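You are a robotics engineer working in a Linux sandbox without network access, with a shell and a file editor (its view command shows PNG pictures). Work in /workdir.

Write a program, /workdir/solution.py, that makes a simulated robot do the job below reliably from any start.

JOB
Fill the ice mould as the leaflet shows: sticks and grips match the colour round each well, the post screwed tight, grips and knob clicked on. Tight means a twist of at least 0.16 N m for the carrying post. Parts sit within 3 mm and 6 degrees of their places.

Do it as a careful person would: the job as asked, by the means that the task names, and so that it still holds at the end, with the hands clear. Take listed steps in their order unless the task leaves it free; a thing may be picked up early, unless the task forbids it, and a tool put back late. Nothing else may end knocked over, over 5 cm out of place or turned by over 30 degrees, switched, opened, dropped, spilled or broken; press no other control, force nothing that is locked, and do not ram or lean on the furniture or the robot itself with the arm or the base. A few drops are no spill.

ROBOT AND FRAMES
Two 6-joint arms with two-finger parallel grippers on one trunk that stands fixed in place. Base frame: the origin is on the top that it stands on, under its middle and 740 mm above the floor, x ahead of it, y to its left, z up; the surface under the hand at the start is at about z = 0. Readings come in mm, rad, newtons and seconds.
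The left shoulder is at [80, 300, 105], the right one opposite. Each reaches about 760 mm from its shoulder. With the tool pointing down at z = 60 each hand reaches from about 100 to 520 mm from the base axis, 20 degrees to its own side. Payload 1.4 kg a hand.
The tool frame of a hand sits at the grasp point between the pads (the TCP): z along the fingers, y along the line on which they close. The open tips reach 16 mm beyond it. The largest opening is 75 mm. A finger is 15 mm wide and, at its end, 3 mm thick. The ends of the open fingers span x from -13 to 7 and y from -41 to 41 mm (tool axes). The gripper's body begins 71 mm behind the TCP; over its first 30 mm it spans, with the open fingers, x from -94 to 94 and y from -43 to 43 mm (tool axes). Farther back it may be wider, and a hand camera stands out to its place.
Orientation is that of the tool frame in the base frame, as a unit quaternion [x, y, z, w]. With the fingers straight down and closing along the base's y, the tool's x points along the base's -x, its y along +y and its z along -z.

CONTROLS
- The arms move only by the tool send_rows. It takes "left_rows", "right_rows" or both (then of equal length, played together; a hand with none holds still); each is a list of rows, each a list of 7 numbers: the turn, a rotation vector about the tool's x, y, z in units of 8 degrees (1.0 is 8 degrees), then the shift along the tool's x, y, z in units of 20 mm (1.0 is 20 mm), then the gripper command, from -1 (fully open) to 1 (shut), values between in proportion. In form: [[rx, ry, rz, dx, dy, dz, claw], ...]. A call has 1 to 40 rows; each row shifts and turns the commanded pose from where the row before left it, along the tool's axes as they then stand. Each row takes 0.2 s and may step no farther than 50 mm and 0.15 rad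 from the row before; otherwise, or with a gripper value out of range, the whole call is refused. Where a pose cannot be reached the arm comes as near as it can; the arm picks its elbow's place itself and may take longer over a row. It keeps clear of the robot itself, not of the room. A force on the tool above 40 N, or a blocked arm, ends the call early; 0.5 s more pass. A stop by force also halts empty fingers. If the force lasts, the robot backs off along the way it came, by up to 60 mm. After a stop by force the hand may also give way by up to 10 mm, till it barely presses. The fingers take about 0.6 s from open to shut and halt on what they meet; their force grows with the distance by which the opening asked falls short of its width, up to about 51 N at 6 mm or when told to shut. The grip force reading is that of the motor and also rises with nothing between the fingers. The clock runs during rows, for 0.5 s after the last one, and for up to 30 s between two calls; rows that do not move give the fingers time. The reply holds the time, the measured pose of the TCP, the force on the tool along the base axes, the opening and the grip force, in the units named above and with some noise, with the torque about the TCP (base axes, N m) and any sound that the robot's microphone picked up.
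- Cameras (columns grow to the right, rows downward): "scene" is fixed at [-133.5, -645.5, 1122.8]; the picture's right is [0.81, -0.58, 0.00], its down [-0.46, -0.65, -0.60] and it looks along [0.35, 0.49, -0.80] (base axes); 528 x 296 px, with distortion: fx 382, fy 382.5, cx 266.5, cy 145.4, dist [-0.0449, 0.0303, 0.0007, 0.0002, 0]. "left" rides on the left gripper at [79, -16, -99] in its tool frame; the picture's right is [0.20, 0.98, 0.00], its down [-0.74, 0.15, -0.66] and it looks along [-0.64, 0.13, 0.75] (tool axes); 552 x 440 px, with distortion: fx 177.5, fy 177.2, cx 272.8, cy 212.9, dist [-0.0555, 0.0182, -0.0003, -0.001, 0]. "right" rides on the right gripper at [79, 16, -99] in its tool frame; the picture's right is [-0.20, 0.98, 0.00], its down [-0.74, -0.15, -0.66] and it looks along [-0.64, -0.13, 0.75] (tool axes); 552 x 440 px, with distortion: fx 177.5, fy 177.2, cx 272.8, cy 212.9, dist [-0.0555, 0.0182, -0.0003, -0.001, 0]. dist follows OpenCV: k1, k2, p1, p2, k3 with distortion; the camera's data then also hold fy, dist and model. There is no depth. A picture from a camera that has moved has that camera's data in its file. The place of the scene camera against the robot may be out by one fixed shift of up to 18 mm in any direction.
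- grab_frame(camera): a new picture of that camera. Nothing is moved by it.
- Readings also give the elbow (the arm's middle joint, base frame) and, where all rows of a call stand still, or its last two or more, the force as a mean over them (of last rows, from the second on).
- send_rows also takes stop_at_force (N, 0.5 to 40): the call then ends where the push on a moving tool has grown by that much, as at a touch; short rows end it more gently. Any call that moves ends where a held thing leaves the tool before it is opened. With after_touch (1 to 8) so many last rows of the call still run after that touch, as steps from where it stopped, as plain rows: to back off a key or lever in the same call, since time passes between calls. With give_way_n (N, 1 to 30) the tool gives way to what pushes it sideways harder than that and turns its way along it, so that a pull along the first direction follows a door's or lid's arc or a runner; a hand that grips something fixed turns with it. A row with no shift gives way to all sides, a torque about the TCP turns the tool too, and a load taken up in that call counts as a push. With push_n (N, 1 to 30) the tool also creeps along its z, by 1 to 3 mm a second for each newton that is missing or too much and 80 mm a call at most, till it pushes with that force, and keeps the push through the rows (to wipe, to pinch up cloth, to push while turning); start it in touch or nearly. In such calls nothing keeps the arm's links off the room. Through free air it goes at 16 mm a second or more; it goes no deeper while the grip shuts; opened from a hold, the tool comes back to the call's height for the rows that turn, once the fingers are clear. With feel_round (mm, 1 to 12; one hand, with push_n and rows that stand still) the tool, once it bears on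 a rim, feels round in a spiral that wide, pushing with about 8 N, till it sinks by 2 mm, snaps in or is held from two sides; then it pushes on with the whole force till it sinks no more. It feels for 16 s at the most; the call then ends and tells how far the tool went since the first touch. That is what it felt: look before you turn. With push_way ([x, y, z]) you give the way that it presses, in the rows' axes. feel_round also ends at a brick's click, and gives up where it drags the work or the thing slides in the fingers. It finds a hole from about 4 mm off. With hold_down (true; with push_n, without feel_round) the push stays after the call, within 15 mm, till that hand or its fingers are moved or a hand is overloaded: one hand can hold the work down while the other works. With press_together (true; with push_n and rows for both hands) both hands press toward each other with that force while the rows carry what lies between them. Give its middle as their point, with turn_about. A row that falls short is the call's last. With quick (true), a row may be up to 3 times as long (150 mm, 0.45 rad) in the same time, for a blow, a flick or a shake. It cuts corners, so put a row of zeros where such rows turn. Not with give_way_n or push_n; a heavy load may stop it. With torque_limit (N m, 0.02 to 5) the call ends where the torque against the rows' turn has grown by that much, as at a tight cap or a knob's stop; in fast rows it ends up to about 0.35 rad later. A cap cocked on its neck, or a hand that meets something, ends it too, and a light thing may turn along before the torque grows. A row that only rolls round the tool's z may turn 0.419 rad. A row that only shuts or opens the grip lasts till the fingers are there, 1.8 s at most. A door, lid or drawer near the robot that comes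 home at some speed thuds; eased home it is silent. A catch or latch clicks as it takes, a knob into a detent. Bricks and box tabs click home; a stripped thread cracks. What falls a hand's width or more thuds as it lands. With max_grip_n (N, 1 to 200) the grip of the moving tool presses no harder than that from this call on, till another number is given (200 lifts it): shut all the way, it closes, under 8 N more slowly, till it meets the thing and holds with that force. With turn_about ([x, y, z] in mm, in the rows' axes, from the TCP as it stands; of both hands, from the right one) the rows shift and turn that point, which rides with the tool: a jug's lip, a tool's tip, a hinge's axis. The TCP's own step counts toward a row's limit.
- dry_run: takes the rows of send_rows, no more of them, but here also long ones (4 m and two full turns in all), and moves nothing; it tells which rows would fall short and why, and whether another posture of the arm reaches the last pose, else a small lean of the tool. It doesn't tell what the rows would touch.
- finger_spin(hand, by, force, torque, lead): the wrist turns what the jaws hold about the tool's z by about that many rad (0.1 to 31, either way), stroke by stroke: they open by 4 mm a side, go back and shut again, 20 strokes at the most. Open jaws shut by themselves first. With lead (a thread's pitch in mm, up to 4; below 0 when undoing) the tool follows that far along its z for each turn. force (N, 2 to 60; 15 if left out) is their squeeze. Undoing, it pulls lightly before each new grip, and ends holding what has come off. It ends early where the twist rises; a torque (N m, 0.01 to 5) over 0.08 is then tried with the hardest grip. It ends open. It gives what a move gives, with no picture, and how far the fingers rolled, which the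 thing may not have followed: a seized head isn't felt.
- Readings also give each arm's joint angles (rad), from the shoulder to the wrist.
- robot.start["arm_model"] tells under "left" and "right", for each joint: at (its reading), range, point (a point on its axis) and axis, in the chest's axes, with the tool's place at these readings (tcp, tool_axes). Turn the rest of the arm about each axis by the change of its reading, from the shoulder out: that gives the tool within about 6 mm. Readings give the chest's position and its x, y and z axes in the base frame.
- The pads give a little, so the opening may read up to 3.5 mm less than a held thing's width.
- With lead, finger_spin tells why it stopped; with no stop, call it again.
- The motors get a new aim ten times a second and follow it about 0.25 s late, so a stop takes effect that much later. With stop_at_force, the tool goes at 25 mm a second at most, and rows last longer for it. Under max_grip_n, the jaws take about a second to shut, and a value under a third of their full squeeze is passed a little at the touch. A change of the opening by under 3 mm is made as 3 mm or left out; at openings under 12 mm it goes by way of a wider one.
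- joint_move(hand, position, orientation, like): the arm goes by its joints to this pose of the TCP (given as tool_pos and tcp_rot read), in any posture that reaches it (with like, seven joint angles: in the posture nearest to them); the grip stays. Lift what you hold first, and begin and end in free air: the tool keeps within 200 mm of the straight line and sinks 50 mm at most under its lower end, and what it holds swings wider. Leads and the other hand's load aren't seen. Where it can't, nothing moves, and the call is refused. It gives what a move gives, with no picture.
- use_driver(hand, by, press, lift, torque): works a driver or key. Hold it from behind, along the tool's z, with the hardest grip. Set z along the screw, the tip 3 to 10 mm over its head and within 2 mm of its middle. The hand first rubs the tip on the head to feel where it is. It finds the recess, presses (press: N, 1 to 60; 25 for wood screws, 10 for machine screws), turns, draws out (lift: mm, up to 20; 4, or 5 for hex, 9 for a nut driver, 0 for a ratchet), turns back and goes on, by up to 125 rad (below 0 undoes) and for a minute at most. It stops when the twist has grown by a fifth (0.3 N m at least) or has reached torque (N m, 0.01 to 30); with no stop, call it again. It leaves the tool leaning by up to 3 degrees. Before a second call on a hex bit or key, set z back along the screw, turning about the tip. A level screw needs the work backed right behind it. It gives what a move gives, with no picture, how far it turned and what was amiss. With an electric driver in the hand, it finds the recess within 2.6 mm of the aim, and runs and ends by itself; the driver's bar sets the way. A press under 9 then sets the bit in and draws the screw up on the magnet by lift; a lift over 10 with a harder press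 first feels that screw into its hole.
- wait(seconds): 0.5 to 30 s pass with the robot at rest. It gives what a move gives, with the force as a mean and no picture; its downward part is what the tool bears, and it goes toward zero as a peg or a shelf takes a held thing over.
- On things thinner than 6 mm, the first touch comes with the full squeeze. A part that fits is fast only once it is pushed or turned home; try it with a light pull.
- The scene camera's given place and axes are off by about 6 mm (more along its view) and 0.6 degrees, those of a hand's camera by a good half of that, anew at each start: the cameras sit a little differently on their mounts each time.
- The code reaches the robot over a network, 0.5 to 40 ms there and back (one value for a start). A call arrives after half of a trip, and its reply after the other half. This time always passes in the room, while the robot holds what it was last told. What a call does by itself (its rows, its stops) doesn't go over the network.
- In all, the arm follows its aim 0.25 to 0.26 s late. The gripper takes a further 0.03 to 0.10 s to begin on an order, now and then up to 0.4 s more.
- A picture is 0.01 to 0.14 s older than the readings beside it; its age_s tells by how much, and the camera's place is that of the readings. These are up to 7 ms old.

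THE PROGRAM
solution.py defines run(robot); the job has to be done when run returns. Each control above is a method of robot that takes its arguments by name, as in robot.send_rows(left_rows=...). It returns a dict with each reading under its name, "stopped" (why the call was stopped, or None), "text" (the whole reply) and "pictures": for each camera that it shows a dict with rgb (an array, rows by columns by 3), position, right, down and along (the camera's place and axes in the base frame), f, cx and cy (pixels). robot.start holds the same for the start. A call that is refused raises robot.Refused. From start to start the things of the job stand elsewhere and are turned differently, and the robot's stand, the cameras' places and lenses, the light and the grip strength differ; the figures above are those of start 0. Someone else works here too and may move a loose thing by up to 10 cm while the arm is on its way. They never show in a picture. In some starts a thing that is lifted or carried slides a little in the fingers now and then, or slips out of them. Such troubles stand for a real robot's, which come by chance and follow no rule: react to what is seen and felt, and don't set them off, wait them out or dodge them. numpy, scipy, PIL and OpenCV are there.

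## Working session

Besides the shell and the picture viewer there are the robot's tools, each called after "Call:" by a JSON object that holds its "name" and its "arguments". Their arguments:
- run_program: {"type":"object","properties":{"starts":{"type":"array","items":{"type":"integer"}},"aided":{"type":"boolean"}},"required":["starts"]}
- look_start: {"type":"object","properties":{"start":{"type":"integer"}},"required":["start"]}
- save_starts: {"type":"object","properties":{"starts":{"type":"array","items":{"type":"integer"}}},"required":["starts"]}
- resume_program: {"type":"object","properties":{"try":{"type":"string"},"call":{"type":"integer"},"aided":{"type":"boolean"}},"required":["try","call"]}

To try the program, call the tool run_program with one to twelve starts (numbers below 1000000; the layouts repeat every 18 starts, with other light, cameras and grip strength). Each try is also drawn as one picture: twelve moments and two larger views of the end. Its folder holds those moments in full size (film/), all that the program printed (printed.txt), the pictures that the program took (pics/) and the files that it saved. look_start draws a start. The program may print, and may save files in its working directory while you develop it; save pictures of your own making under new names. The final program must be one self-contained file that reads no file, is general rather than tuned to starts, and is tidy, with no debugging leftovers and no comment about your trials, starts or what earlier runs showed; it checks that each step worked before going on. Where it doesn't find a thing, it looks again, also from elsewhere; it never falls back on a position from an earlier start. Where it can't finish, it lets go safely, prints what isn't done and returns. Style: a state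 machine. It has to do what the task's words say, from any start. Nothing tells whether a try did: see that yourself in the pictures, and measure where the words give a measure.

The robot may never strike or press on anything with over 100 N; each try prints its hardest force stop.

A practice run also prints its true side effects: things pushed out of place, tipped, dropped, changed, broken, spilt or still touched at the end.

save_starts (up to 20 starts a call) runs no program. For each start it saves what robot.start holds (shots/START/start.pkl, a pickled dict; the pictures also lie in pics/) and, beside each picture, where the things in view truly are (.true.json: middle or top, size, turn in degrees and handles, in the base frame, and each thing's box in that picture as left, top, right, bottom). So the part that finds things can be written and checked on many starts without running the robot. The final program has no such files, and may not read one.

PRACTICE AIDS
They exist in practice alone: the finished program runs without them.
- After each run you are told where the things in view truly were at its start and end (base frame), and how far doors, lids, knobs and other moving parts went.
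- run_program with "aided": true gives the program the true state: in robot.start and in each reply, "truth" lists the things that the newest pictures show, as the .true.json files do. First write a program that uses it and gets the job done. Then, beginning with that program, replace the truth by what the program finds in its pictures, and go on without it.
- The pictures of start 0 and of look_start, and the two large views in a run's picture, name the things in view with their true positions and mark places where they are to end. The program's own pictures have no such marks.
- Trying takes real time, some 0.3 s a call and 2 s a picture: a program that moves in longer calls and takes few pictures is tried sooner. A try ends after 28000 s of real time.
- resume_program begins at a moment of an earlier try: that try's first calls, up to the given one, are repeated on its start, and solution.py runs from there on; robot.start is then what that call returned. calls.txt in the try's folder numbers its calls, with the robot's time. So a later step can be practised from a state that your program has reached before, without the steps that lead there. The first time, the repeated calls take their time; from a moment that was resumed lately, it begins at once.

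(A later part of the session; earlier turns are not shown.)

```bash
cd /workdir && ls && wc -l src/*.py && cat mk.sh && cat cfg_lean.py && cat q_sc.py
```

```text
__pycache__
c1.py
c10.py
c11.py
c12.py
c13.py
c2.py
c3.py
c4.py
c5.py
c6.py
c7.py
c8.py
c9.py
c9g.py
cal8.pkl
cfg_drop.py
cfg_lean.py
cfg_stairs.py
d1.py
d10.py
d2.py
d3.py
d4.py
d5.py
d6.py
d7.py
d8.py
d9.py
devlib.py
e1.py
e10.py
e11.py
e12.py
e13.py
e14.py
e15.py
e2.py
e3.py
e4.py
e5.py
e6.py
e7.py
e8.py
e9.py
e_1.py
e_now.py
ed.py
ed1.py
ends.py
f1.py
fing.pkl
g1.py
g2.py
g3.py
g4.py
g5.py
g6.py
g7.py
g8.py
g9.py
h1.pkl
h1.py
h2.py
h3.pkl
h3.py
h4.py
h5.py
h6.py
h7.py
j1.pkl
j1.py
j2.py
j3.npy
j3.py
j4.pkl
j4.py
j5.py
j6.py
j7.py
j8.py
j9.py
judge.py
k1.py
k2.py
k3.py
k4.py
kin.py
kin0.py
lg.sh
lib.py
m1.py
m1.txt
m2.py
m2.txt
mk.sh
mk_sticks.py
mk_tubes.py
mock.py
mont.py
off.py
p1.py
p2.py
p3.py
p4.py
p5.py
pics
plot.py
poses5.pkl
poses7.pkl
probe.py
q1.py
q_041.py
q_052.py
q_146.py
q_146b.py
q_153.py
q_153b.py
q_158.py
q_158b.py
q_158c.py
q_158d.py
q_164.py
q_164b.py
q_176.py
q_229.py
q_astray.py
q_bias.py
q_body.py
q_catch.py
q_cen.py
q_ck.py
q_col.py
q_corr.py
q_drift.py
q_end.py
q_fall.py
q_fb.py
q_feas.py
q_find.py
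q_fold.py
q_fp.py
q_green.py
q_grip.py
q_hand.py
q_hand2.py
q_hand3.py
q_later.py
q_lean.py
q_ly.py
q_mc.py
q_moving.py
q_net.py
q_play.py
q_r.py
q_r2.py
q_rel.py
q_reset.py
q_ring.py
q_sc.py
q_seen.py
q_shift.py
q_shift2.py
q_shown.py
q_slip.py
q_so.py
q_so2.py
q_so3.py
q_so4.py
q_st.py
q_stud.py
q_t.py
q_tail.py
q_tail2.py
q_tilt.py
q_tilt2.py
q_top.py
q_track.py
q_track2.py
q_tubes.py
q_vp.py
r1.py
r2.py
r3.py
runs
s1.py
s2.py
shots
show.py
sol_023.py
sol_final_a.py
sol_final_b.py
sol_final_c.py
sol_final_d.py
solution.py
src
src_020
src_022
src_023
src_024
src_035
src_037
src_038
src_039
src_040
src_042
src_046
src_050
src_054
src_055
src_v0
start0
v1.py
v2.py
v3.py
v4.py
v5.py
v6.py
v7.py
ver.py
view
vis0.py
whole.py
x_cal.py
x_han.py
   152 src/a_geom.py
   179 src/b_vision.py
   392 src/c_parts.py
    70 src/d_hand.py
   274 src/e_arm.py
   220 src/f_plan.py
   248 src/g_table.py
   611 src/t_task.py
   135 src/z_dev.py
  2281 total
#!/bin/bash
# mk.sh final | dev ['python appended, e.g. _CFG["stop"]=...']
cd /workdir
cat src/[a-s]_*.py > lib.py
case "$1" in
 final) cat lib.py src/t_task.py > solution.py;;
 dev) cat lib.py src/t_task.py src/z_dev.py > solution.py; echo "$2" >> solution.py;;
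 *) cat lib.py "$@" src/z_dev.py > solution.py;;
esac
cat lib.py src/t_task.py src/z_dev.py > whole.py
python3 -m py_compile solution.py
_done=set()
import zlib
def _stop(j,s):
    h=zlib.crc32(str(j.robot.start['left_tool_pos']).encode());arm=j.arm
    if s is State.SCREW:
        j.tight=True;j.table.filled+=[x for x in SITES if x.kind=='tube'];raise Trouble('TEST skip')
    if s is State.CARRY and arm.load.kind in COLLAR:
        kind=arm.load.kind
        if kind in _done: return kind=='stick'
        _done.add(kind)
        if kind=='post' and j.troubles: return False
        h=h if kind=='post' else h//97
        way=level((h%8)*np.pi/4);lean=(0.25,0.4,0.52)[h//8%3];foot=j.spot+(COLLAR[kind]-4)*lean*UP
        print('TEST: lean',kind,round(np.degrees(lean)),(h%8)*45)
        p=arm.pose();p=p.shifted(foot-p(arm.load.foot));arm.move(p,speed=8,free=False);turn=lean*np.cross(UP,way)
        try: arm.move(p.turned(turn/2,foot),p.turned(turn,foot),speed=6,free=False)
        except Trouble as e: print('TEST:',e)
        axis=arm.pose().R@arm.load.axis;arm.load=None;j.upset,j.lost_at=True,j.spot;arm.jaws(HANDLING[kind].opening+12)
        arm.move(arm.pose().shifted(40*axis),free=False);raise Trouble('TEST done')
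    return j.robot.t>750 or j.troubles>11
_CFG["stop"]=_stop
from off import *
R=Run('054_start219');st=R.states
s=[x for x in st if x['state']=='PICK'][0];j=whole._loads(s['job']);ns=[k for k in R.looks if k<=s['n']][-3:]
V=[R.view(n) for n in ns];p=j.move.part;t=time.time();r=search_collar(V,p,j.table.solids(p));print(r[0],r[1].foot-p.foot,r[1].axis,time.time()-t)
e=p.shifted(np.array([-50.,40,0]));r=search_collar(V,e,j.table.solids(p));print('empty',r[0],r[1].foot-e.foot,r[1].axis)
class RB:
    def dry_run(s,**k): return {'text':''}
a=j.arms['right'];a.robot=RB()
for w in range(8):
    L=Part('post',None,p.foot+9*UP,rot(.57*np.cross(UP,level(w*np.pi/4)))@UP);t=time.time()
    s0,e0=straightening(a,p,L,54,j.table.obstacles(a,without=p));print(w*45,s0.R[:,2],e0.R[:,2],s0(PAD)-L.foot-88*L.axis,'%.1f s'%(time.time()-t))
```

```bash
cd /workdir && cat src/f_plan.py
```

```text
# ---------------------------------------------------------------- keeping clear

TRANSIT_MARGINS = ((22.0, 60), (17.0, 120), (12.0, 200), (8.0, 300))   # each with the number of waypoints to be tried


class Obstacles:
    """Upright cylinders (x, y, radius, top) on the table."""

    def __init__(self, cylinders):
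        self.cylinders = np.array(cylinders, float)

    def clearance(self, points):
        low, high = points.min(0), points.max(0)
        x, y, radius, top = self.cylinders.T
        reach = radius + 30
        x, y, radius, top = self.cylinders[(x > low[0] - reach) & (x < high[0] + reach) & (y > low[1] - reach)
                                           & (y < high[1] + reach) & (top > low[2] - 30)].T
        aside, above = np.sqrt((points[:, :1] - x) ** 2 + (points[:, 1:2] - y) ** 2) - radius, points[:, 2:] - top
        apart = np.where((aside > 0) & (above > 0), np.sqrt(aside ** 2 + above ** 2), np.maximum(aside, above))
        return min(apart.min(initial=30.0), low[2] - TRAY_TOP)


def wall(point, heading, top):
    """A cylinder so wide that it fills all that lies beyond a point."""
    return [*(point[:2] + 1e5 * level(heading)[:2]), 1e5, top]


def route(arm, goal, obstacles, random):
    """Corners of a short joint path to the goal along which the hand and its load keep clear."""
    shape, ends = arm.shape(), np.array([arm.at(), goal])
    end_poses = [arm.pose(q) for q in ends]
    end_room = [obstacles.clearance(pose(shape)) for pose in end_poses]
    scale = np.array([400.0, 400, 350, 220, 200, 130])
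    raised = [arm.joints(pose.shifted(lift * UP)) for pose in end_poses for lift in (20, 45, 75, 110)]
    raised += [arm.joints(end_poses[0].toward(end_poses[1], share).shifted(lift * UP))
               for share in (0.25, 0.5, 0.75) for lift in (0, 45, 100)]

    def free(q):
        pose = arm.pose(q)
        near_ends = [room - 1.5 + margin / 160 * max(norm(pose.p - end.p) - 25, 0) for room, end in zip(end_room, end_poses)]
        return obstacles.clearance(pose(shape)) >= min(margin, *near_ends)

    def open_between(a, b):
        count = int(norm((b - a) * scale) / 9) + 1
        return all(free(a + (b - a) * ((k * 0.618 + 0.5) % 1)) for k in range(count + count // 2))

    for margin, count in TRANSIT_MARGINS:
        if open_between(*ends):
            return [goal]
        nodes = [*ends, *(q for q in raised if joint_room(q) > 0.05 and free(q))]
        for _ in range(30 * count):
            if len(nodes) == count:
                break
            q = ends[0] + np.clip(random.uniform(-0.3, 1.3), 0, 1) * (ends[1] - ends[0])
            q = nodes[random.integers(len(nodes))] if random.random() < 0.3 else q
            q = q + random.normal(size=6) * random.uniform(10, 50 + count / 5) / scale
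            if joint_room(q) > 0.07 and free(q):
                nodes.append(q)
        nodes, checked = np.array(nodes), set()
        cost = norm((nodes[:, None] - nodes) * scale) ** (1.0 + count / 600) + 40   # in a maze, short hops do better
        for _ in range(3 * count):
            length, before = dijkstra(cost, indices=0, return_predecessors=True)
            if length[1] >= 1e9:
                break
            path = [1]
            while path[-1]:
                path.append(before[path[-1]])
            for a, b in zip(path, path[1:]):
                if (a, b) not in checked and not open_between(nodes[a], nodes[b]):
                    cost[a, b] = cost[b, a] = 1e9
                    break
                checked.add((a, b))
            else:
                return list(nodes[path[-2::-1]])
    raise Trouble("no clear way for the %s arm" % arm.side)


# ---------------------------------------------------------------- choosing poses

BEST_STANCE = 19.0


def upright(load, foot, heading):
    """The tool pose that stands its load upright on a point."""
    across = unit(np.array([0.0, 1.0, 0.0]) - load.axis[1] * load.axis)
    R = rot_z(heading) @ np.array([np.cross(across, load.axis), across, load.axis])
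    return Pose(foot - R @ load.foot, R)


def toppled(load, part):
    """The tool pose that has its load where a lying part is, with the hand on the upper side."""
    heading = np.arctan2(part.axis[1], part.axis[0])
    pose = upright(load, part.foot, heading + np.pi * (load.axis[0] > 0))
    return pose.turned(np.arccos(part.axis[2]) * level(heading + np.pi / 2), part.foot)


def held(part, lean, share=1.0):
    """The part in the frame of a tool that has taken it with this lean, at a share of the usual height."""
    axis = attitude(0.0, lean).T @ UP
    return Part(part.kind, part.colour, PAD - share * HANDLING[part.kind].grasp * axis, axis)


def stance_merit(arm, pose, opening, rise, obstacles, pressing=False, to_beat=-np.inf):
    """How good a pose is for the hand to come down to; minus infinity if it won't do or doesn't beat a merit."""
    q = arm.joints(pose)
    if joint_room(q) < 0.035:
        return -np.inf
    lead = arm.lead(q, -30.0) if pressing else np.zeros(6)
    room = min(joint_room(q), joint_room(q + lead), joint_room(arm.joints(pose.shifted(rise * UP))))
    merit = 24 * min(room, 0.25) + 150 * min(room - 0.09, 0) - 10 * norm(lead[3:]) - 5 * arm.doubt(pose)
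    if room < 0.035 or merit + 13 <= to_beat:
        return -np.inf
    clearance = obstacles.clearance(pose(hand_points(arm.side, opening)))
    sight = obstacles.clearance(pose(np.linspace(PAD, arm.mount.p, 16)[4:]))
    merit += min(clearance, 13) + 2 * min(clearance - 6, 0) + 0.25 * np.clip(sight - 5, -12, 0)
    if clearance < 1.5 or merit <= to_beat or not arm.allows(pose) or (pressing and not arm.allows(arm.pose(q + lead))):
        return -np.inf
    return merit


def best_stance(arm, load, foot, rise, obstacles, pressing=False):
    """The merit of the best heading at which the hand can stand a load on a point from above, and that heading."""
    best = (-np.inf, None)
    for turn in sorted(np.arange(-2.3, 2.31, 0.115), key=abs):
        heading, cost = arm.bearing(foot) + turn, 1.2 * abs(turn)
        if best[0] >= BEST_STANCE - cost:
            break
        pose = upright(load, foot, heading)
        merit = stance_merit(arm, pose, HANDLING[load.kind].opening, rise, obstacles, pressing, best[0] + cost)
        if merit - cost > best[0]:
            best = (merit - cost, heading)
    return best


def straightening(arm, part, leaning, opening, obstacles):
    """The tool poses, alike against the part, at which it is taken as it leans and let go when it is upright."""
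    turn = np.arccos(leaning.axis[2]) * unit(np.cross(UP, leaning.axis))
    best = (-np.inf, None)
    for lean, aside in product(np.arange(-0.1, 1.0, 0.12), np.arange(-3, 4) * 0.3):
        end = upright(held(part, lean), part.foot, arm.bearing(part.foot) + aside)
        poses, cost = (end.turned(turn, part.foot).shifted(leaning.foot - part.foot), end), abs(aside) + 4 * abs(lean - 0.4)
        merit = min(stance_merit(arm, pose, opening, 2 * HOVER, obstacles, to_beat=best[0] + cost) for pose in poses) - cost
        best = (merit, poses) if merit > best[0] else best
    if best[1] is None:
        raise Trouble("the %s arm can't get at the leaning %s" % (arm.side, part))
    return best[1]


def widest_sweep(arm, post, obstacles):
    """How the arm can turn the post farthest in one stroke: the angle, the post in the tool's frame, the headings."""
    hand, best = hand_points(arm.side, HANDLING["post"].opening), (0.0, None, None)
    for lean in np.arange(0.1, 0.9, 0.07):
        load, run = held(post, lean), []
        for heading in arm.bearing(post.foot) + np.arange(2.4, -2.5, -0.1):
            pose = upright(load, post.foot, heading)
            fits = joint_room(arm.joints(pose)) > 0.08 and obstacles.clearance(pose(hand)) > 12
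            run = run + [heading] if fits else []
            if len(run) > 5 and run[0] - run[-1] > best[0] + 0.05:
                if joint_room(arm.joints(upright(load, post.foot + (HOVER + 5) * UP, np.mean(run)))) > 0.07:
                    best = (run[0] - run[-1], load, run)
    return best


def viewpoint(arm, foci, spread, earlier, obstacles, random):
    """Joint positions from which the camera shows most of the table round some points, apart from the earlier views."""
    x, y = np.meshgrid(np.arange(110, 540, 30.0), np.arange(-600, 560, 30.0))
    cells, foci = np.stack([x, y, np.full_like(x, TRAY_TOP)], -1).reshape(-1, 3), np.array(foci)
    wanted = np.exp(-(norm((cells[:, None] - foci)[..., :2]).min(1) / spread) ** 2 / 2)
    for view in earlier:
        wanted *= 1 - 0.8 * shown_well(view, cells, view.pose)
    shape, best = arm.shape(), (0.0, None)
    for _ in range(400):
        place = random.uniform([130, foci[:, 1].min() - 1.5 * spread, 110], [440, foci[:, 1].max() + 1.5 * spread, 250])
        pose = Pose(place, attitude(arm.bearing(place) + random.uniform(-1.0, 1.0), random.uniform(0.0, 0.5)))
        q, camera = arm.joints(pose), pose @ arm.mount
        if joint_room(q) < 0.12:
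            continue
        gain = wanted @ shown_well(arm.view, cells, camera) / (1 + 0.08 * norm(q - arm.at()))
        gain *= np.prod([1 - np.exp(-(norm(camera.p - view.pose.p) / 60) ** 2) for view in earlier])
        if gain > best[0] and obstacles.clearance(pose(shape)) > 26:
            best = (gain, q)
    if best[1] is None:
        raise Trouble("the %s arm has no place to look from" % arm.side)
    return best[1]


def shown_well(view, cells, camera):
    """From 0 to 1, how well a camera at this pose shows things that stand on the cells."""
    toward = camera.p - cells
    aside = 14 * unit(np.cross(UP, toward))
    inside = [view.sees(view.pixels(cells + height * UP + s * aside, camera)) for height in (10, 55, 105) for s in (1, -1)]
    return np.mean(inside, 0) ** 3 * (toward[:, 2] > 0.66 * norm(toward)) * np.minimum(240 / norm(toward), 1)


def calibration_poses(arm, block, done, count, obstacles, random):
    """Joint positions, as unlike each other and the done ones as can be, from which the rings are in view."""
    shape, found = arm.shape(), []
    rings = np.vstack([block.well(np.arange(6)) + aside for aside in 22 * level(np.arange(4) * np.pi / 2)])
    for _ in range(6000):
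        pose = Pose(block.centre + random.uniform([-130, -130, 50], [70, 130, 170]),
                    attitude(arm.bearing(block.centre) + random.uniform(-1.1, 1.1), random.uniform(0, 0.65)))
        camera = pose @ arm.mount
        toward = camera.p - block.centre
        if norm(toward) > 260 or toward[2] < 0.6 * norm(toward) or joint_room(arm.joints(pose)) < 0.1:
            continue
        if arm.view.sees(arm.view.pixels(rings, camera)).mean() > 0.9 and obstacles.clearance(pose(shape)) > 26:
            found.append(arm.joints(pose))
        if len(found) == 200:
            break
    if len(found) < count:
        raise Trouble("the %s arm can't get the block in view" % arm.side)
    found, chosen = np.array(found), [arm.at(), *done]
    for _ in range(count):
        chosen.append(found[norm((found[:, None] - np.array(chosen)) * [1, 2, 2, 1.5, 1.5, 0.7]).min(1).argmax()])
    chosen, tour = chosen[-count:], [arm.at()]
    while chosen:
        tour.append(chosen.pop(int(np.argmin([norm(q - tour[-1]) for q in chosen]))))
    return tour[1:]
```

```bash
cd /workdir && cat src/t_task.py
```

```text
# ---------------------------------------------------------------- the job

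SIGHTINGS = 8             # pictures of the block that calibrate an arm
LIGHT_GRIP = 12           # N: slips on the post before its thread can come to harm
TIGHT_TWIST = 0.25        # N m beyond the joints' friction; 0.16 are asked for
CLICK_FORCES = (20, 26, 32)
NUDGES = [np.zeros(3), np.zeros(3), *(1.5 * level(np.arange(4) * np.pi / 2))]
LIKED_LEANS = (0.38, 0.24, 0.52)   # another one after each trouble
TOP_GRASP = 57.0          # height of the pads on a stick that stands in its tube
MOST_TROUBLES = 25

# How much farther from the camera than it is a part looks: in the fingers, more so when held by its side, and in its tube.
HELD_BEYOND = {"grip": 1.1, "stick": -0.4}
SWUNG_BEYOND = {"green stick": -1.1}
SEATED_BEYOND = {"purple": -0.2, "orange": -0.7, "green": 0.2}


class State(Enum):
    START = auto()
    CHOOSE = auto()
    CALIBRATE = auto()
    LINK = auto()
    LOCATE = auto()
    SURVEY = auto()
    FIND_FALLEN = auto()
    PICK = auto()
    INSPECT = auto()
    STRAIGHTEN = auto()
    CARRY = auto()
    ALIGN = auto()
    LOWER = auto()
    CLICK = auto()
    RELEASE = auto()
    CHECK = auto()
    CENTRE = auto()
    SET_DOWN = auto()
    STAND = auto()
    SCREW = auto()
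    RECOVER = auto()
    FINISH = auto()


class Job:
    """The state machine: each state is a method that gives the next state."""

    def __init__(self, robot):
        self.robot, self.table, self.random = robot, Table(), np.random.default_rng(0)
        self.arms = {side: Arm(robot, side) for side in SIDE}
        self.arm, self.blocks, self.linked, self.tight = self.arms["left"], {}, False, False
        self.move, self.heading, self.frame, self.spot, self.attempts, self.regrip = NO_MOVE, 0.0, None, None, 0, False
        self.block_lost, self.lost_at, self.searches, self.views, self.upset, self.leaning = False, None, 0, [], False, None
        self.troubles, self.overcome, self.patience, self.resets, self.unchecked, self.clicked = 0, 0, 0, 0, None, {}

    def run(self, state=State.START):
        while state:
            try:
                state = getattr(self, state.name.lower())()
            except (Trouble, self.robot.Refused) as trouble:
                print("%s: %s" % (state.name, trouble))
                self.troubles += 1
                state = State.RECOVER if self.troubles < MOST_TROUBLES else State.FINISH

    # ---- helpers

    def travel(self, goal):
        """Moves the working arm round all obstacles to a pose or to joint positions."""
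        arm = self.arm
        arm.resync()
        goal = arm.line(goal, goal)[-1] if isinstance(goal, Pose) else goal
        arm.follow(arm.paced(route(arm, goal, self.table.obstacles(arm), self.random)))

    def use(self, side):
        """Parks the working arm if the other one is to work."""
        if side != self.arm.side:
            self.travel(PARKED[self.arm.side])
            self.arm = self.arms[side]
        return self.arm

    def look_round(self, foci, spread, earlier):
        self.travel(viewpoint(self.arm, foci, spread, earlier, self.table.obstacles(self.arm), self.random))
        return self.arm.look()

    def sight_load(self, view, settle=None):
        arm = self.arm
        self.regrip |= not fills(arm.load, arm.gap)
        arm.load = fit_load(view, arm.pose(), arm.load, self.table.solids(), settle, knocked=self.attempts > 0)

    def sight(self, load_too=True):
        """Finds the block, and the held part, in a new picture."""
        arm, table = self.arm, self.table
        view, solids = arm.look(), table.solids()
        if arm.load:
            if load_too:
                self.sight_load(view)
            solids.append(arm.load.moved(arm.pose()))
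        self.frame = fit_rings(view, table.block, solids, 3.0, 0.008)
        if self.frame is None:
            self.block_lost = True
            raise Trouble("the block isn't where it was")
        table.block = Block.at(self.frame)
        return view

    def fit_seated(self, site, spread):
        """Fits the part on a site to the newest picture."""
        part = self.table.seated(site).moved(self.frame)
        others = [other for other in self.table.solids() if norm((other.foot - part.foot)[:2]) > 5]
        return Fit(self.arm.view, part, spread, others, HIDDEN.get(site.kind, -1))

    def clasp(self, part):
        """Shuts the fingers on a part, and tells whether they have got it."""
        arm = self.arm
        arm.jaws(0)
        load = part.moved(arm.pose().inverse())
        if fills(load, arm.gap):
            load.foot[1] -= (load.foot + held_at(load) * load.axis)[1]   # the jaws centre it
            arm.load, arm.sounds = load, ""
        return arm.load is not None

    def aim(self, height):
        """The tool pose that holds the load at this height over its site."""
        load, foot = self.arm.load, self.frame(in_block(self.move.site, height) + NUDGES[self.attempts % len(NUDGES)])
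        beyond = HELD_BEYOND.get(load.kind, 0.0) + (0.0 if self.resets else SWUNG_BEYOND.get(str(load), 0.0))
        return upright(load, foot + beyond * level(self.heading), self.heading)

    def load_offset(self):
        """Where the load's foot is against its site, at the height of the block's top."""
        return self.frame.inverse()(self.arm.pose()(self.arm.load.foot)) - in_block(self.move.site, 0)

    def over_spot(self):
        """Whether the load is right over the spot that it came from, or is to be stood on."""
        return norm((self.arm.pose()(self.arm.load.foot) - self.spot)[:2]) < 8

    def try_again(self, why):
        """Lifts the load for another attempt; after several it is put down and taken anew."""
        load, self.attempts = self.arm.load, self.attempts + 1
        if not self.arm.rise(HANDLING[load.kind].entry + 14 - self.load_offset()[2]):
            return State.RELEASE
        if self.attempts % len(NUDGES) == 0:
            self.regrip = True
            raise Trouble("the %s %s" % (load, why))
        return State.ALIGN

    def lose_load(self):
        """Notes where to look for a load that has left the fingers: in its collar or on its site, if it was right over that."""
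        table, site, load = self.table, self.move.site, self.arm.load
        if load.kind in COLLAR and self.over_spot():
            self.upset, self.lost_at = True, self.spot
        elif not (site and self.frame and norm(self.load_offset()[:2]) < 15):
            self.lost_at = self.arm.pose().p
        elif site.kind in CLICKING:
            table.loose.append(table.seated(site).moved(self.frame).shifted(5 * UP))
        else:
            table.filled.append(site)
            self.unchecked = site
        self.arm.load = None

    def may_lean(self):
        """Whether the part that was taken last is missing, and is of a kind that can wedge in its collar."""
        part = self.move.part
        return part and part.kind in COLLAR and not part.lies() and (part.kind, part.colour) in self.table.missing()

    def swing(self, load, foot, heading, free=True):
        """Turns the hand about the upright through a point, to a heading."""
        headings = np.linspace(self.heading, heading, int(abs(heading - self.heading) / 0.13) + 2)[1:]
        path = [self.arm.joints(upright(load, foot, heading)) for heading in headings]
        if min(map(joint_room, path)) < 0:
            raise Trouble("the %s arm can't turn so far" % self.arm.side)
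        self.arm.follow(path, free)
        self.heading = heading

    # ---- states

    def start(self):
        for side, arm in self.arms.items():
            arm.move(Pose(arm.pose().p + 40 * UP, attitude(0.0, 0.25)), Pose([340, 310 * SIDE[side], 200], attitude(0.0, 0.43)),
                     *([PARKED[side]] if arm is not self.arm else []), free=False)
        return State.CHOOSE

    def choose(self):
        table = self.table
        if self.block_lost:
            return State.LOCATE
        if self.unchecked:
            return State.CHECK
        if self.arm.load:
            return State.SET_DOWN if self.regrip or self.troubles > self.patience else State.CARRY
        if self.upset and self.may_lean():
            return State.INSPECT
        self.upset = False
        for side in SIDE:
            if side not in self.blocks:
                self.use(side)
                return State.CALIBRATE
            if len(self.blocks) == 2 and not self.linked:
                return State.LINK
            if any(TRAY_SIDE[kind] == side for kind, _ in table.missing()) and (self.linked or self.searches < 2):
                return State.SURVEY
        if POST in table.filled and not self.tight:
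            return State.SCREW
        if not table.next_sites():
            return State.FINISH
        self.move = next_move(table, self.arms, LIKED_LEANS[(self.troubles - self.overcome) % len(LIKED_LEANS)])
        self.attempts, self.resets, self.regrip, self.patience = 0, 0, False, self.troubles + 3
        self.use(self.move.side)
        return State.PICK

    def calibrate(self):
        """Looks at the block from many poses, which shows how the arm and its camera truly stand."""
        arm, table, s = self.arm, self.table, SIDE[self.arm.side]
        self.travel(Pose([290, 150 * s - 50, 190], attitude(-0.8 * s, 0.35)))
        views, sightings, tour = [arm.first_view], [], []
        for _ in range(3 * SIGHTINGS):
            view = arm.look()
            views.append(view)
            frame = fit_rings(view, table.block, [], 10, 0.04, (10, 7, 4, 2.5, 2)) if sightings else None
            frame = frame or table.find_block(view)
            if frame is None:
                self.travel(viewpoint(arm, [[330, -30, 0]], 150, views[1:], table.obstacles(arm), self.random))
                continue
            if sightings and norm(frame.p - table.block.centre) > 25:   # the block has been moved
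                sightings, tour = [], []
            table.votes += ring_colours(view, frame, [])
            sightings.append((view, frame.inverse() @ view.pose))
            fingers = fit_fingers(views, arm.given_mount)
            table.block, misfits = arm.calibrate(sightings, fingers)
            while misfits.max() > 1.5:
                del sightings[misfits.argmax()]
                table.block, misfits = arm.calibrate(sightings, fingers)
            if len(sightings) == SIGHTINGS:
                self.blocks[arm.side] = table.block
                return State.CHOOSE
            tour = tour or calibration_poses(arm, table.block, [view.q for view, _ in sightings], SIGHTINGS - len(sightings),
                                             table.obstacles(arm), self.random)
            self.travel(tour.pop(0))
        raise Trouble("the block can't be found")

    def link(self):
        """Shifts the right arm's frame onto the left one's, so that both see the block in one place."""
        left, right = self.blocks["left"], self.blocks["right"]
        if norm(left.centre - right.centre) > 30:
            self.use("left")
            self.locate()
            left = self.table.block
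        self.arms["right"].base = left.frame() @ right.frame().inverse() @ self.arms["right"].base
        self.table.block, self.linked = left, True
        return State.CHOOSE

    def locate(self):
        """Finds the block after it has been moved."""
        table, views = self.table, []
        for count in range(5):
            views.append(self.look_round([table.block.centre], 70 + 20 * count, views))
            frame = table.find_block(views[-1])
            if frame is not None:
                table.block, self.block_lost = Block.at(frame), False
                return State.CHOOSE
        raise Trouble("the block can't be found")

    def survey(self):
        """Looks for the missing parts: where one was lost, else on their tray's side and then on the other side."""
        table, views = self.table, []
        side = min(TRAY_SIDE[kind] for kind, _ in table.missing())
        kinds = [kind for kind in TRAY_SIDE if TRAY_SIDE[kind] == side]
        lost = self.lost_at is not None
        if lost:
            side, foci, spread = self.arm.side, [self.lost_at], 80
        else:
            side = OTHER[side] if self.linked and self.searches % 3 == 2 else side
            foci, spread = [table.block.centre + [-10, 260 * SIDE[side], 0]], 120
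        over_tray = not lost and side == TRAY_SIDE[kinds[0]]
        self.lost_at, self.searches = None, self.searches + 1
        self.use(side)
        for count in range(5):
            views.append(self.look_round(foci, spread, views))
            table.review(views[-1], table.loose)
            if count:
                table.search(views, kinds)
                if not any(kind in kinds for kind, _ in table.missing()):
                    self.searches = 0
                    return State.CHOOSE
                found = [part.foot for part in table.loose if part.kind in kinds]
                foci, spread = (found, 60) if found and count < 3 and over_tray else (foci, 1.3 * spread)
        self.views = views
        return State.FIND_FALLEN

    def find_fallen(self):
        """Searches the survey's pictures for a missing part that lies on its side, and makes sure of it from close by."""
        table, views = self.table, []
        agreed, part = table.search_fallen(self.views)
        if agreed > 0.45:
            for _ in range(3):
                views.append(self.look_round([part.middle()], 25, views))
            agreed, part = table.search_fallen(views)
        if agreed < 0.52:
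            self.upset = True
            raise Trouble("not found: " + ", ".join(str(Part(kind, colour, UP)) for kind, colour in table.missing()))
        table.loose.append(part)
        self.searches = 0
        return State.CHOOSE

    def pick(self):
        arm, table, part, grasp = self.arm, self.table, self.move.part, self.move.grasp
        arm.opening = HANDLING[part.kind].opening
        self.travel(grasp.shifted(HOVER * UP))
        view = arm.look()
        fit = table.seek(view, part)
        gone = table.review(view, [other for other in table.loose if 0 < norm(other.foot - part.foot) < 150])
        if fit.agreed < 0.45:
            table.loose.remove(part)
            gone.append(part)
        if gone:
            self.lost_at = gone[-1].foot
            raise Trouble("the %s isn't where it was" % gone[-1])
        if norm(fit.part.foot - part.foot) > 9:
            part.foot = fit.part.foot
            raise Trouble("the %s stands a little aside" % part)
        for _ in range(3):
            grasp, part.foot = grasp.shifted(fit.part.foot - part.foot), fit.part.foot
            arm.move(grasp.shifted(18 * UP), grasp)
            if abs(grasp.inverse()(arm.pose()(PAD))[1]) > 4.5:
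                raise Trouble("the fingers don't get round the %s" % part)
            close = table.refit(arm.look(), part, 2.0, (5, 3, 2))
            fit = close if close.agreed > 0.45 else fit
            if norm((arm.pose()(PAD) - grasp(PAD) - (fit.part.foot - part.foot)) * [0.8, 0.8, 1]) < 3.2:
                break
        table.take(part)
        if not self.clasp(fit.part):
            self.upset, self.lost_at = True, part.foot
            raise Trouble("the fingers missed the %s" % part)
        self.spot = part.foot
        if not (arm.rise(HOVER) and fills(arm.load, arm.gap)):
            raise Trouble("the %s doesn't come up with the hand" % part)
        self.sight_load(arm.look(), SWUNG if part.kind == "stick" else SHIFTED)
        return State.CARRY

    def inspect(self):
        """Looks from three sides whether a part is back in its collar, and how it stands there."""
        part, views, self.upset = self.move.part, [], False
        self.use(self.move.side)
        for _ in range(3):
            views.append(self.look_round([part.foot], 35, views))
        agreed, self.leaning = search_collar(views, part, self.table.solids())
        if agreed < 0.55:
            raise Trouble("the %s isn't in its collar" % part)
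        if self.leaning.leans():
            return State.STRAIGHTEN
        self.table.loose.append(part)
        self.lost_at, self.searches = None, 0
        return State.CHOOSE

    def straighten(self):
        """Takes a part that leans in its collar lightly by its top, and sets it upright."""
        arm, part, handling = self.arm, self.move.part, HANDLING[self.move.part.kind]
        arm.opening = handling.opening + 10
        start, end = straightening(arm, part, self.leaning, arm.opening, self.table.obstacles(arm, without=part))
        before = start.shifted(HOVER * self.leaning.axis)
        self.travel(before.shifted(25 * UP))
        arm.move(before, start)
        arm.jaws(0, LIGHT_GRIP)
        if abs(arm.gap - part.width(handling.grasp)) > 7:
            raise Trouble("the fingers missed the leaning %s" % part)
        self.upset = True
        arm.move(end, speed=5, free=False)
        arm.jaws(handling.opening)
        raise Trouble("the %s leaned in its collar, and has to be looked at anew" % part)

    def carry(self):
        arm, table, site = self.arm, self.table, self.move.site
        self.heading = site and placing_stance(table, arm, arm.load, site, None)[1]
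        if self.heading is None:
            return State.SET_DOWN
        self.travel(upright(arm.load, table.block.frame()(in_block(site, HANDLING[site.kind].entry + 20)), self.heading))
        return State.ALIGN

    def align(self):
        """Brings the load's foot just over its site, by eye."""
        arm = self.arm
        for count in range(7):
            before = arm.load
            self.sight()
            if norm(arm.load.foot - before.foot) > 4:
                raise Trouble("the %s has slid in the fingers" % arm.load)
            goal = self.aim(HANDLING[arm.load.kind].entry + 6)
            if count and norm((arm.pose()(arm.load.foot) - goal(arm.load.foot))[:2]) < 1.2 + 0.09 * count ** 2:
                return State.LOWER
            arm.arrive(goal, arm.load.foot)
        raise Trouble("the %s can't be brought over its place" % arm.load)

    def lower(self):
        """Lowers the load gently past the rim that it has to clear, and on; where it catches it is rocked."""
        arm, kind = self.arm, self.arm.load.kind
        for step, (height, limit) in enumerate(HANDLING[kind].steps):
            pose = self.aim(height)
            arm.move(pose, speed=5 + 4 * step, finish=4, free=False)
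            for way in (np.pi / 2, 0.0, None):
                if step == 0:
                    self.sight(load_too=kind not in HIDDEN)
                offset = self.load_offset()
                if offset[2] < limit and norm(offset[:2]) < 7:
                    break
                if way is None or norm(offset[:2]) > 7:
                    return self.try_again("doesn't go into place")
                arm.rock(pose, pose(arm.load.foot) + (offset[2] - height) * UP, self.heading + way)
        return State.CLICK if kind in CLICKING else State.RELEASE

    def click(self):
        """Pushes the load home, harder and harder till it is heard to snap."""
        arm, q, pushed = self.arm, self.arm.at(), 0
        with suppress(Trouble):   # a hard push may count as a blocked arm
            for force in CLICK_FORCES:
                arm.press(q, np.linspace(pushed, force, int((force - pushed) / 6) + 2)[1:])
                pushed = force
                if arm.heard_click() or norm(arm.force) > 31:
                    break
        arm.press(q, [pushed / 2, 0])
        if arm.heard_click() or self.attempts > 3:
            return State.RELEASE
        if not pushed:
            raise Trouble("the %s arm can't push from this pose" % arm.side)
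        return self.try_again("doesn't click")

    def release(self):
        arm, opening = self.arm, HANDLING[self.move.site.kind].opening
        arm.load, self.unchecked = None, self.move.site
        self.table.filled.append(self.move.site)
        self.clicked[self.move.site] = arm.heard_click()
        arm.jaws(opening)
        if arm.gap < opening - 5:   # the fingers are caught in what is underneath and would take it along
            arm.jaws(0)
            arm.rise(12)
            arm.jaws(opening)
        arm.rise(HOVER + 5)
        return State.CHECK

    def check(self):
        """Makes sure by eye that the last part is in its place, from elsewhere if it doesn't show."""
        table, site, views, scores = self.table, self.unchecked, [], []
        while True:
            views.append(self.sight())
            fit = self.fit_seated(site, standing(1.5, 3.0))
            scores += [fit.agreed] if fit.shown > 0.3 else []
            if max(scores, default=0) > 0.55 or len(views) == 3:
                break
            self.travel(viewpoint(self.arm, [fit.part.foot], 50, views, table.obstacles(self.arm), self.random))
        self.unchecked = None
        if scores and np.mean(scores) < 0.42:
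            table.filled.remove(site)
            self.lost_at = fit.part.foot
            raise Trouble("the %s isn't in its place" % fit.part)
        self.overcome = self.troubles
        return State.CENTRE if site.kind == "stick" else State.CHOOSE

    def centre(self):
        """A stick has play in its tube: one that stands too far to one side is taken by its top and set in again."""
        arm, table, site, axis = self.arm, self.table, self.move.site, self.move.grasp.R[2]
        fit = self.fit_seated(site, standing(2.0, 0.05))
        away = unit((fit.part.foot - arm.view.pose.p) * [1, 1, 0])
        stick = fit.part.shifted(-SEATED_BEYOND[fit.part.colour] * away).moved(self.frame.inverse())
        if fit.agreed < 0.55 or norm(stick.foot - table.seated(site).foot) < 1.4 + 0.15 * self.resets:
            return State.CHOOSE
        load = Part(stick.kind, stick.colour, PAD - TOP_GRASP * axis, axis)
        _, self.heading = best_stance(arm, load, fit.part.foot, HOVER + 20, table.obstacles(arm, site=site))
        if self.heading is None:
            return State.CHOOSE
        arm.opening, self.unchecked, self.attempts, self.resets = HANDLING["stick"].opening, site, 0, self.resets + 1
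        self.travel(upright(load, fit.part.foot + HOVER * UP, self.heading))
        self.sight()
        grasp = upright(load, self.frame(stick.foot), self.heading)
        arm.move(grasp.shifted(18 * UP))
        for _ in range(4):
            arm.arrive(grasp, PAD)
            if norm(arm.pose()(PAD) - grasp(PAD)) < 2.8:
                break
        else:
            raise Trouble("the fingers don't get round the %s" % stick)
        if not self.clasp(stick.moved(self.frame)):
            raise Trouble("the fingers missed the %s" % stick)
        table.filled.remove(site)
        self.unchecked = None
        if not arm.rise(HOVER + 20):
            return State.RELEASE
        self.sight_load(arm.look(), ASKEW)
        return State.ALIGN

    def set_down(self):
        """Brings the load over a free spot, to be taken again from there."""
        arm, table, load, laid = self.arm, self.table, self.arm.load, self.move.laid
        if laid:
            self.travel(toppled(load, laid).shifted(30 * UP))
            self.spot = laid.foot
            arm.move(toppled(load, laid).shifted(10 * UP), speed=12)
            return State.STAND
        spots = [self.move.spot] if self.move.site is None else table.free_spots() or [self.spot]
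        (_, heading), self.spot = max(((placing_stance(table, arm, load, None, spot), spot) for spot in spots),
                                      key=lambda choice: choice[0][0])
        if heading is None:
            raise Trouble("there is no place to put the %s down" % load)
        self.travel(upright(load, self.spot + 30 * UP, heading))
        self.sight_load(arm.look())
        arm.move(upright(arm.load, self.spot + 10 * UP, heading), speed=12)
        return State.STAND

    def stand(self):
        """Lowers the load till it is felt to stand, and lets go of it."""
        arm, load, start = self.arm, self.arm.load, self.arm.pose()
        with suppress(Trouble):   # a load that is barely held may leave the fingers as it lands
            for depth in np.arange(5, (start(load.foot) - self.spot)[2] + 20, 5):
                arm.move(start.shifted(-depth * UP), speed=6, finish=5, free=False)
                if arm.pose().p[2] - start.p[2] + depth > 7:
                    break
        part = load.moved(arm.pose())
        foot = self.spot if self.over_spot() else [*part.foot[:2], self.spot[2]]
        if part.kind in COLLAR and not part.lies() and norm(foot - self.move.part.foot) < 8:
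            self.upset, self.lost_at = True, self.spot
        else:
            self.table.loose.append(Part(part.kind, part.colour, foot, part.axis if part.lies() else UP))
        arm.load = None
        arm.jaws(HANDLING[load.kind].opening)
        arm.rise(HOVER + 5)
        return State.CHOOSE

    def screw(self):
        """Runs the post down stroke by stroke with a grip that slips when it is home, then tightens it."""
        table, opening = self.table, HANDLING["post"].opening
        post = Part("post", None, table.block.centre + 2 * UP)
        sweeps = {side: widest_sweep(arm, post, table.obstacles(arm, site=POST)) for side, arm in self.arms.items()}
        side = max(sweeps, key=lambda side: sweeps[side][0] * (1.15 if side == self.arm.side else 1))
        sweep, load, headings = sweeps[side]
        if not sweep:
            raise Trouble("no arm can turn the post")
        arm, middle = self.use(side), np.mean(headings)
        arm.opening, self.heading = opening, middle
        self.travel(upright(load, post.foot + (HOVER + 5) * UP, middle))
        self.sight()
        foot = self.frame(2 * UP)
        arm.move(upright(load, foot + 30 * UP, middle), upright(load, foot, middle))
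        self.swing(load, foot, middle - 0.2)
        friction, turned = arm.torque[2], 0.0
        while not self.tight:
            if turned > 50:
                raise Trouble("the post doesn't get tight")
            arm.resync()
            self.swing(load, foot, headings[0])
            arm.jaws(0, LIGHT_GRIP)
            if abs(arm.gap - post.width(HANDLING["post"].grasp)) > 6:
                self.unchecked = POST
                raise Trouble("the fingers missed the post")
            self.swing(load, foot - 4 * UP, headings[-1], free=False)
            turned, home = turned + sweep, arm.torque[2] - friction > 0.1
            arm.jaws(opening)
            if home or turned > 32:
                self.tight = self.tighten(load, foot, middle)
        self.swing(load, foot, middle)
        arm.rise(HOVER + 5)
        return State.CHOOSE

    def tighten(self, load, foot, middle):
        """Turns the post on in small steps with the full grip; tells whether the twist has come up."""
        arm = self.arm
        self.swing(load, foot, middle + 0.35)
        self.swing(load, foot, middle + 0.2)
        friction, twist = arm.torque[2], 0.0
        arm.jaws(0)
        while twist < TIGHT_TWIST and self.heading > middle - 0.25:
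            self.swing(load, foot - 5 * UP, self.heading - 0.03, free=False)
            twist = arm.torque[2] - friction
        arm.jaws(HANDLING["post"].opening)
        return twist >= TIGHT_TWIST

    def recover(self):
        """Gets the hand free and up after any trouble."""
        arm = self.arm
        arm.mishaps.append(arm.pose())
        if arm.load and not arm.holds():
            self.lose_load()
        if not arm.load:
            if arm.opening == 0 and arm.gap > 2:
                arm.jaws(min(arm.gap + 8, FULL_GAP))
            arm.rise(45)
            arm.jaws(max(arm.opening, 40))
            return State.CHOOSE
        over_spot = self.over_spot()
        if over_spot and not fills(arm.load, arm.gap):   # it has slipped on the way up, and is too weakly held to be carried
            return State.STAND
        if not (arm.rise(20) and arm.rise(25)):
            return State.STAND if over_spot or self.move.site is None else State.RELEASE
        self.sight_load(arm.look())
        return State.CHOOSE

    def finish(self):
        """Lets go of everything, takes the hands away, and tells what isn't done."""
        for step in (self.let_go, lambda: self.travel(PARKED[self.arm.side])):
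            try:
                step()
            except (Trouble, self.robot.Refused) as trouble:
                print("FINISH: %s" % trouble)
        undone = ["the %s isn't on" % self.table.seated(site) for site in SITES if site not in self.table.filled]
        undone += ["the %s wasn't heard to click" % self.table.seated(site) for site in self.table.filled
                   if site.kind in CLICKING and not self.clicked[site]]
        undone += [] if self.tight else ["the post isn't tight"]
        print("Not done: " + "; ".join(undone) if undone else "The mould is filled.")

    def let_go(self):
        if self.recover() is State.CHOOSE and self.arm.load:
            self.set_down()
        if self.arm.load:
            self.stand()


def run(robot):
    Job(robot).run()
```

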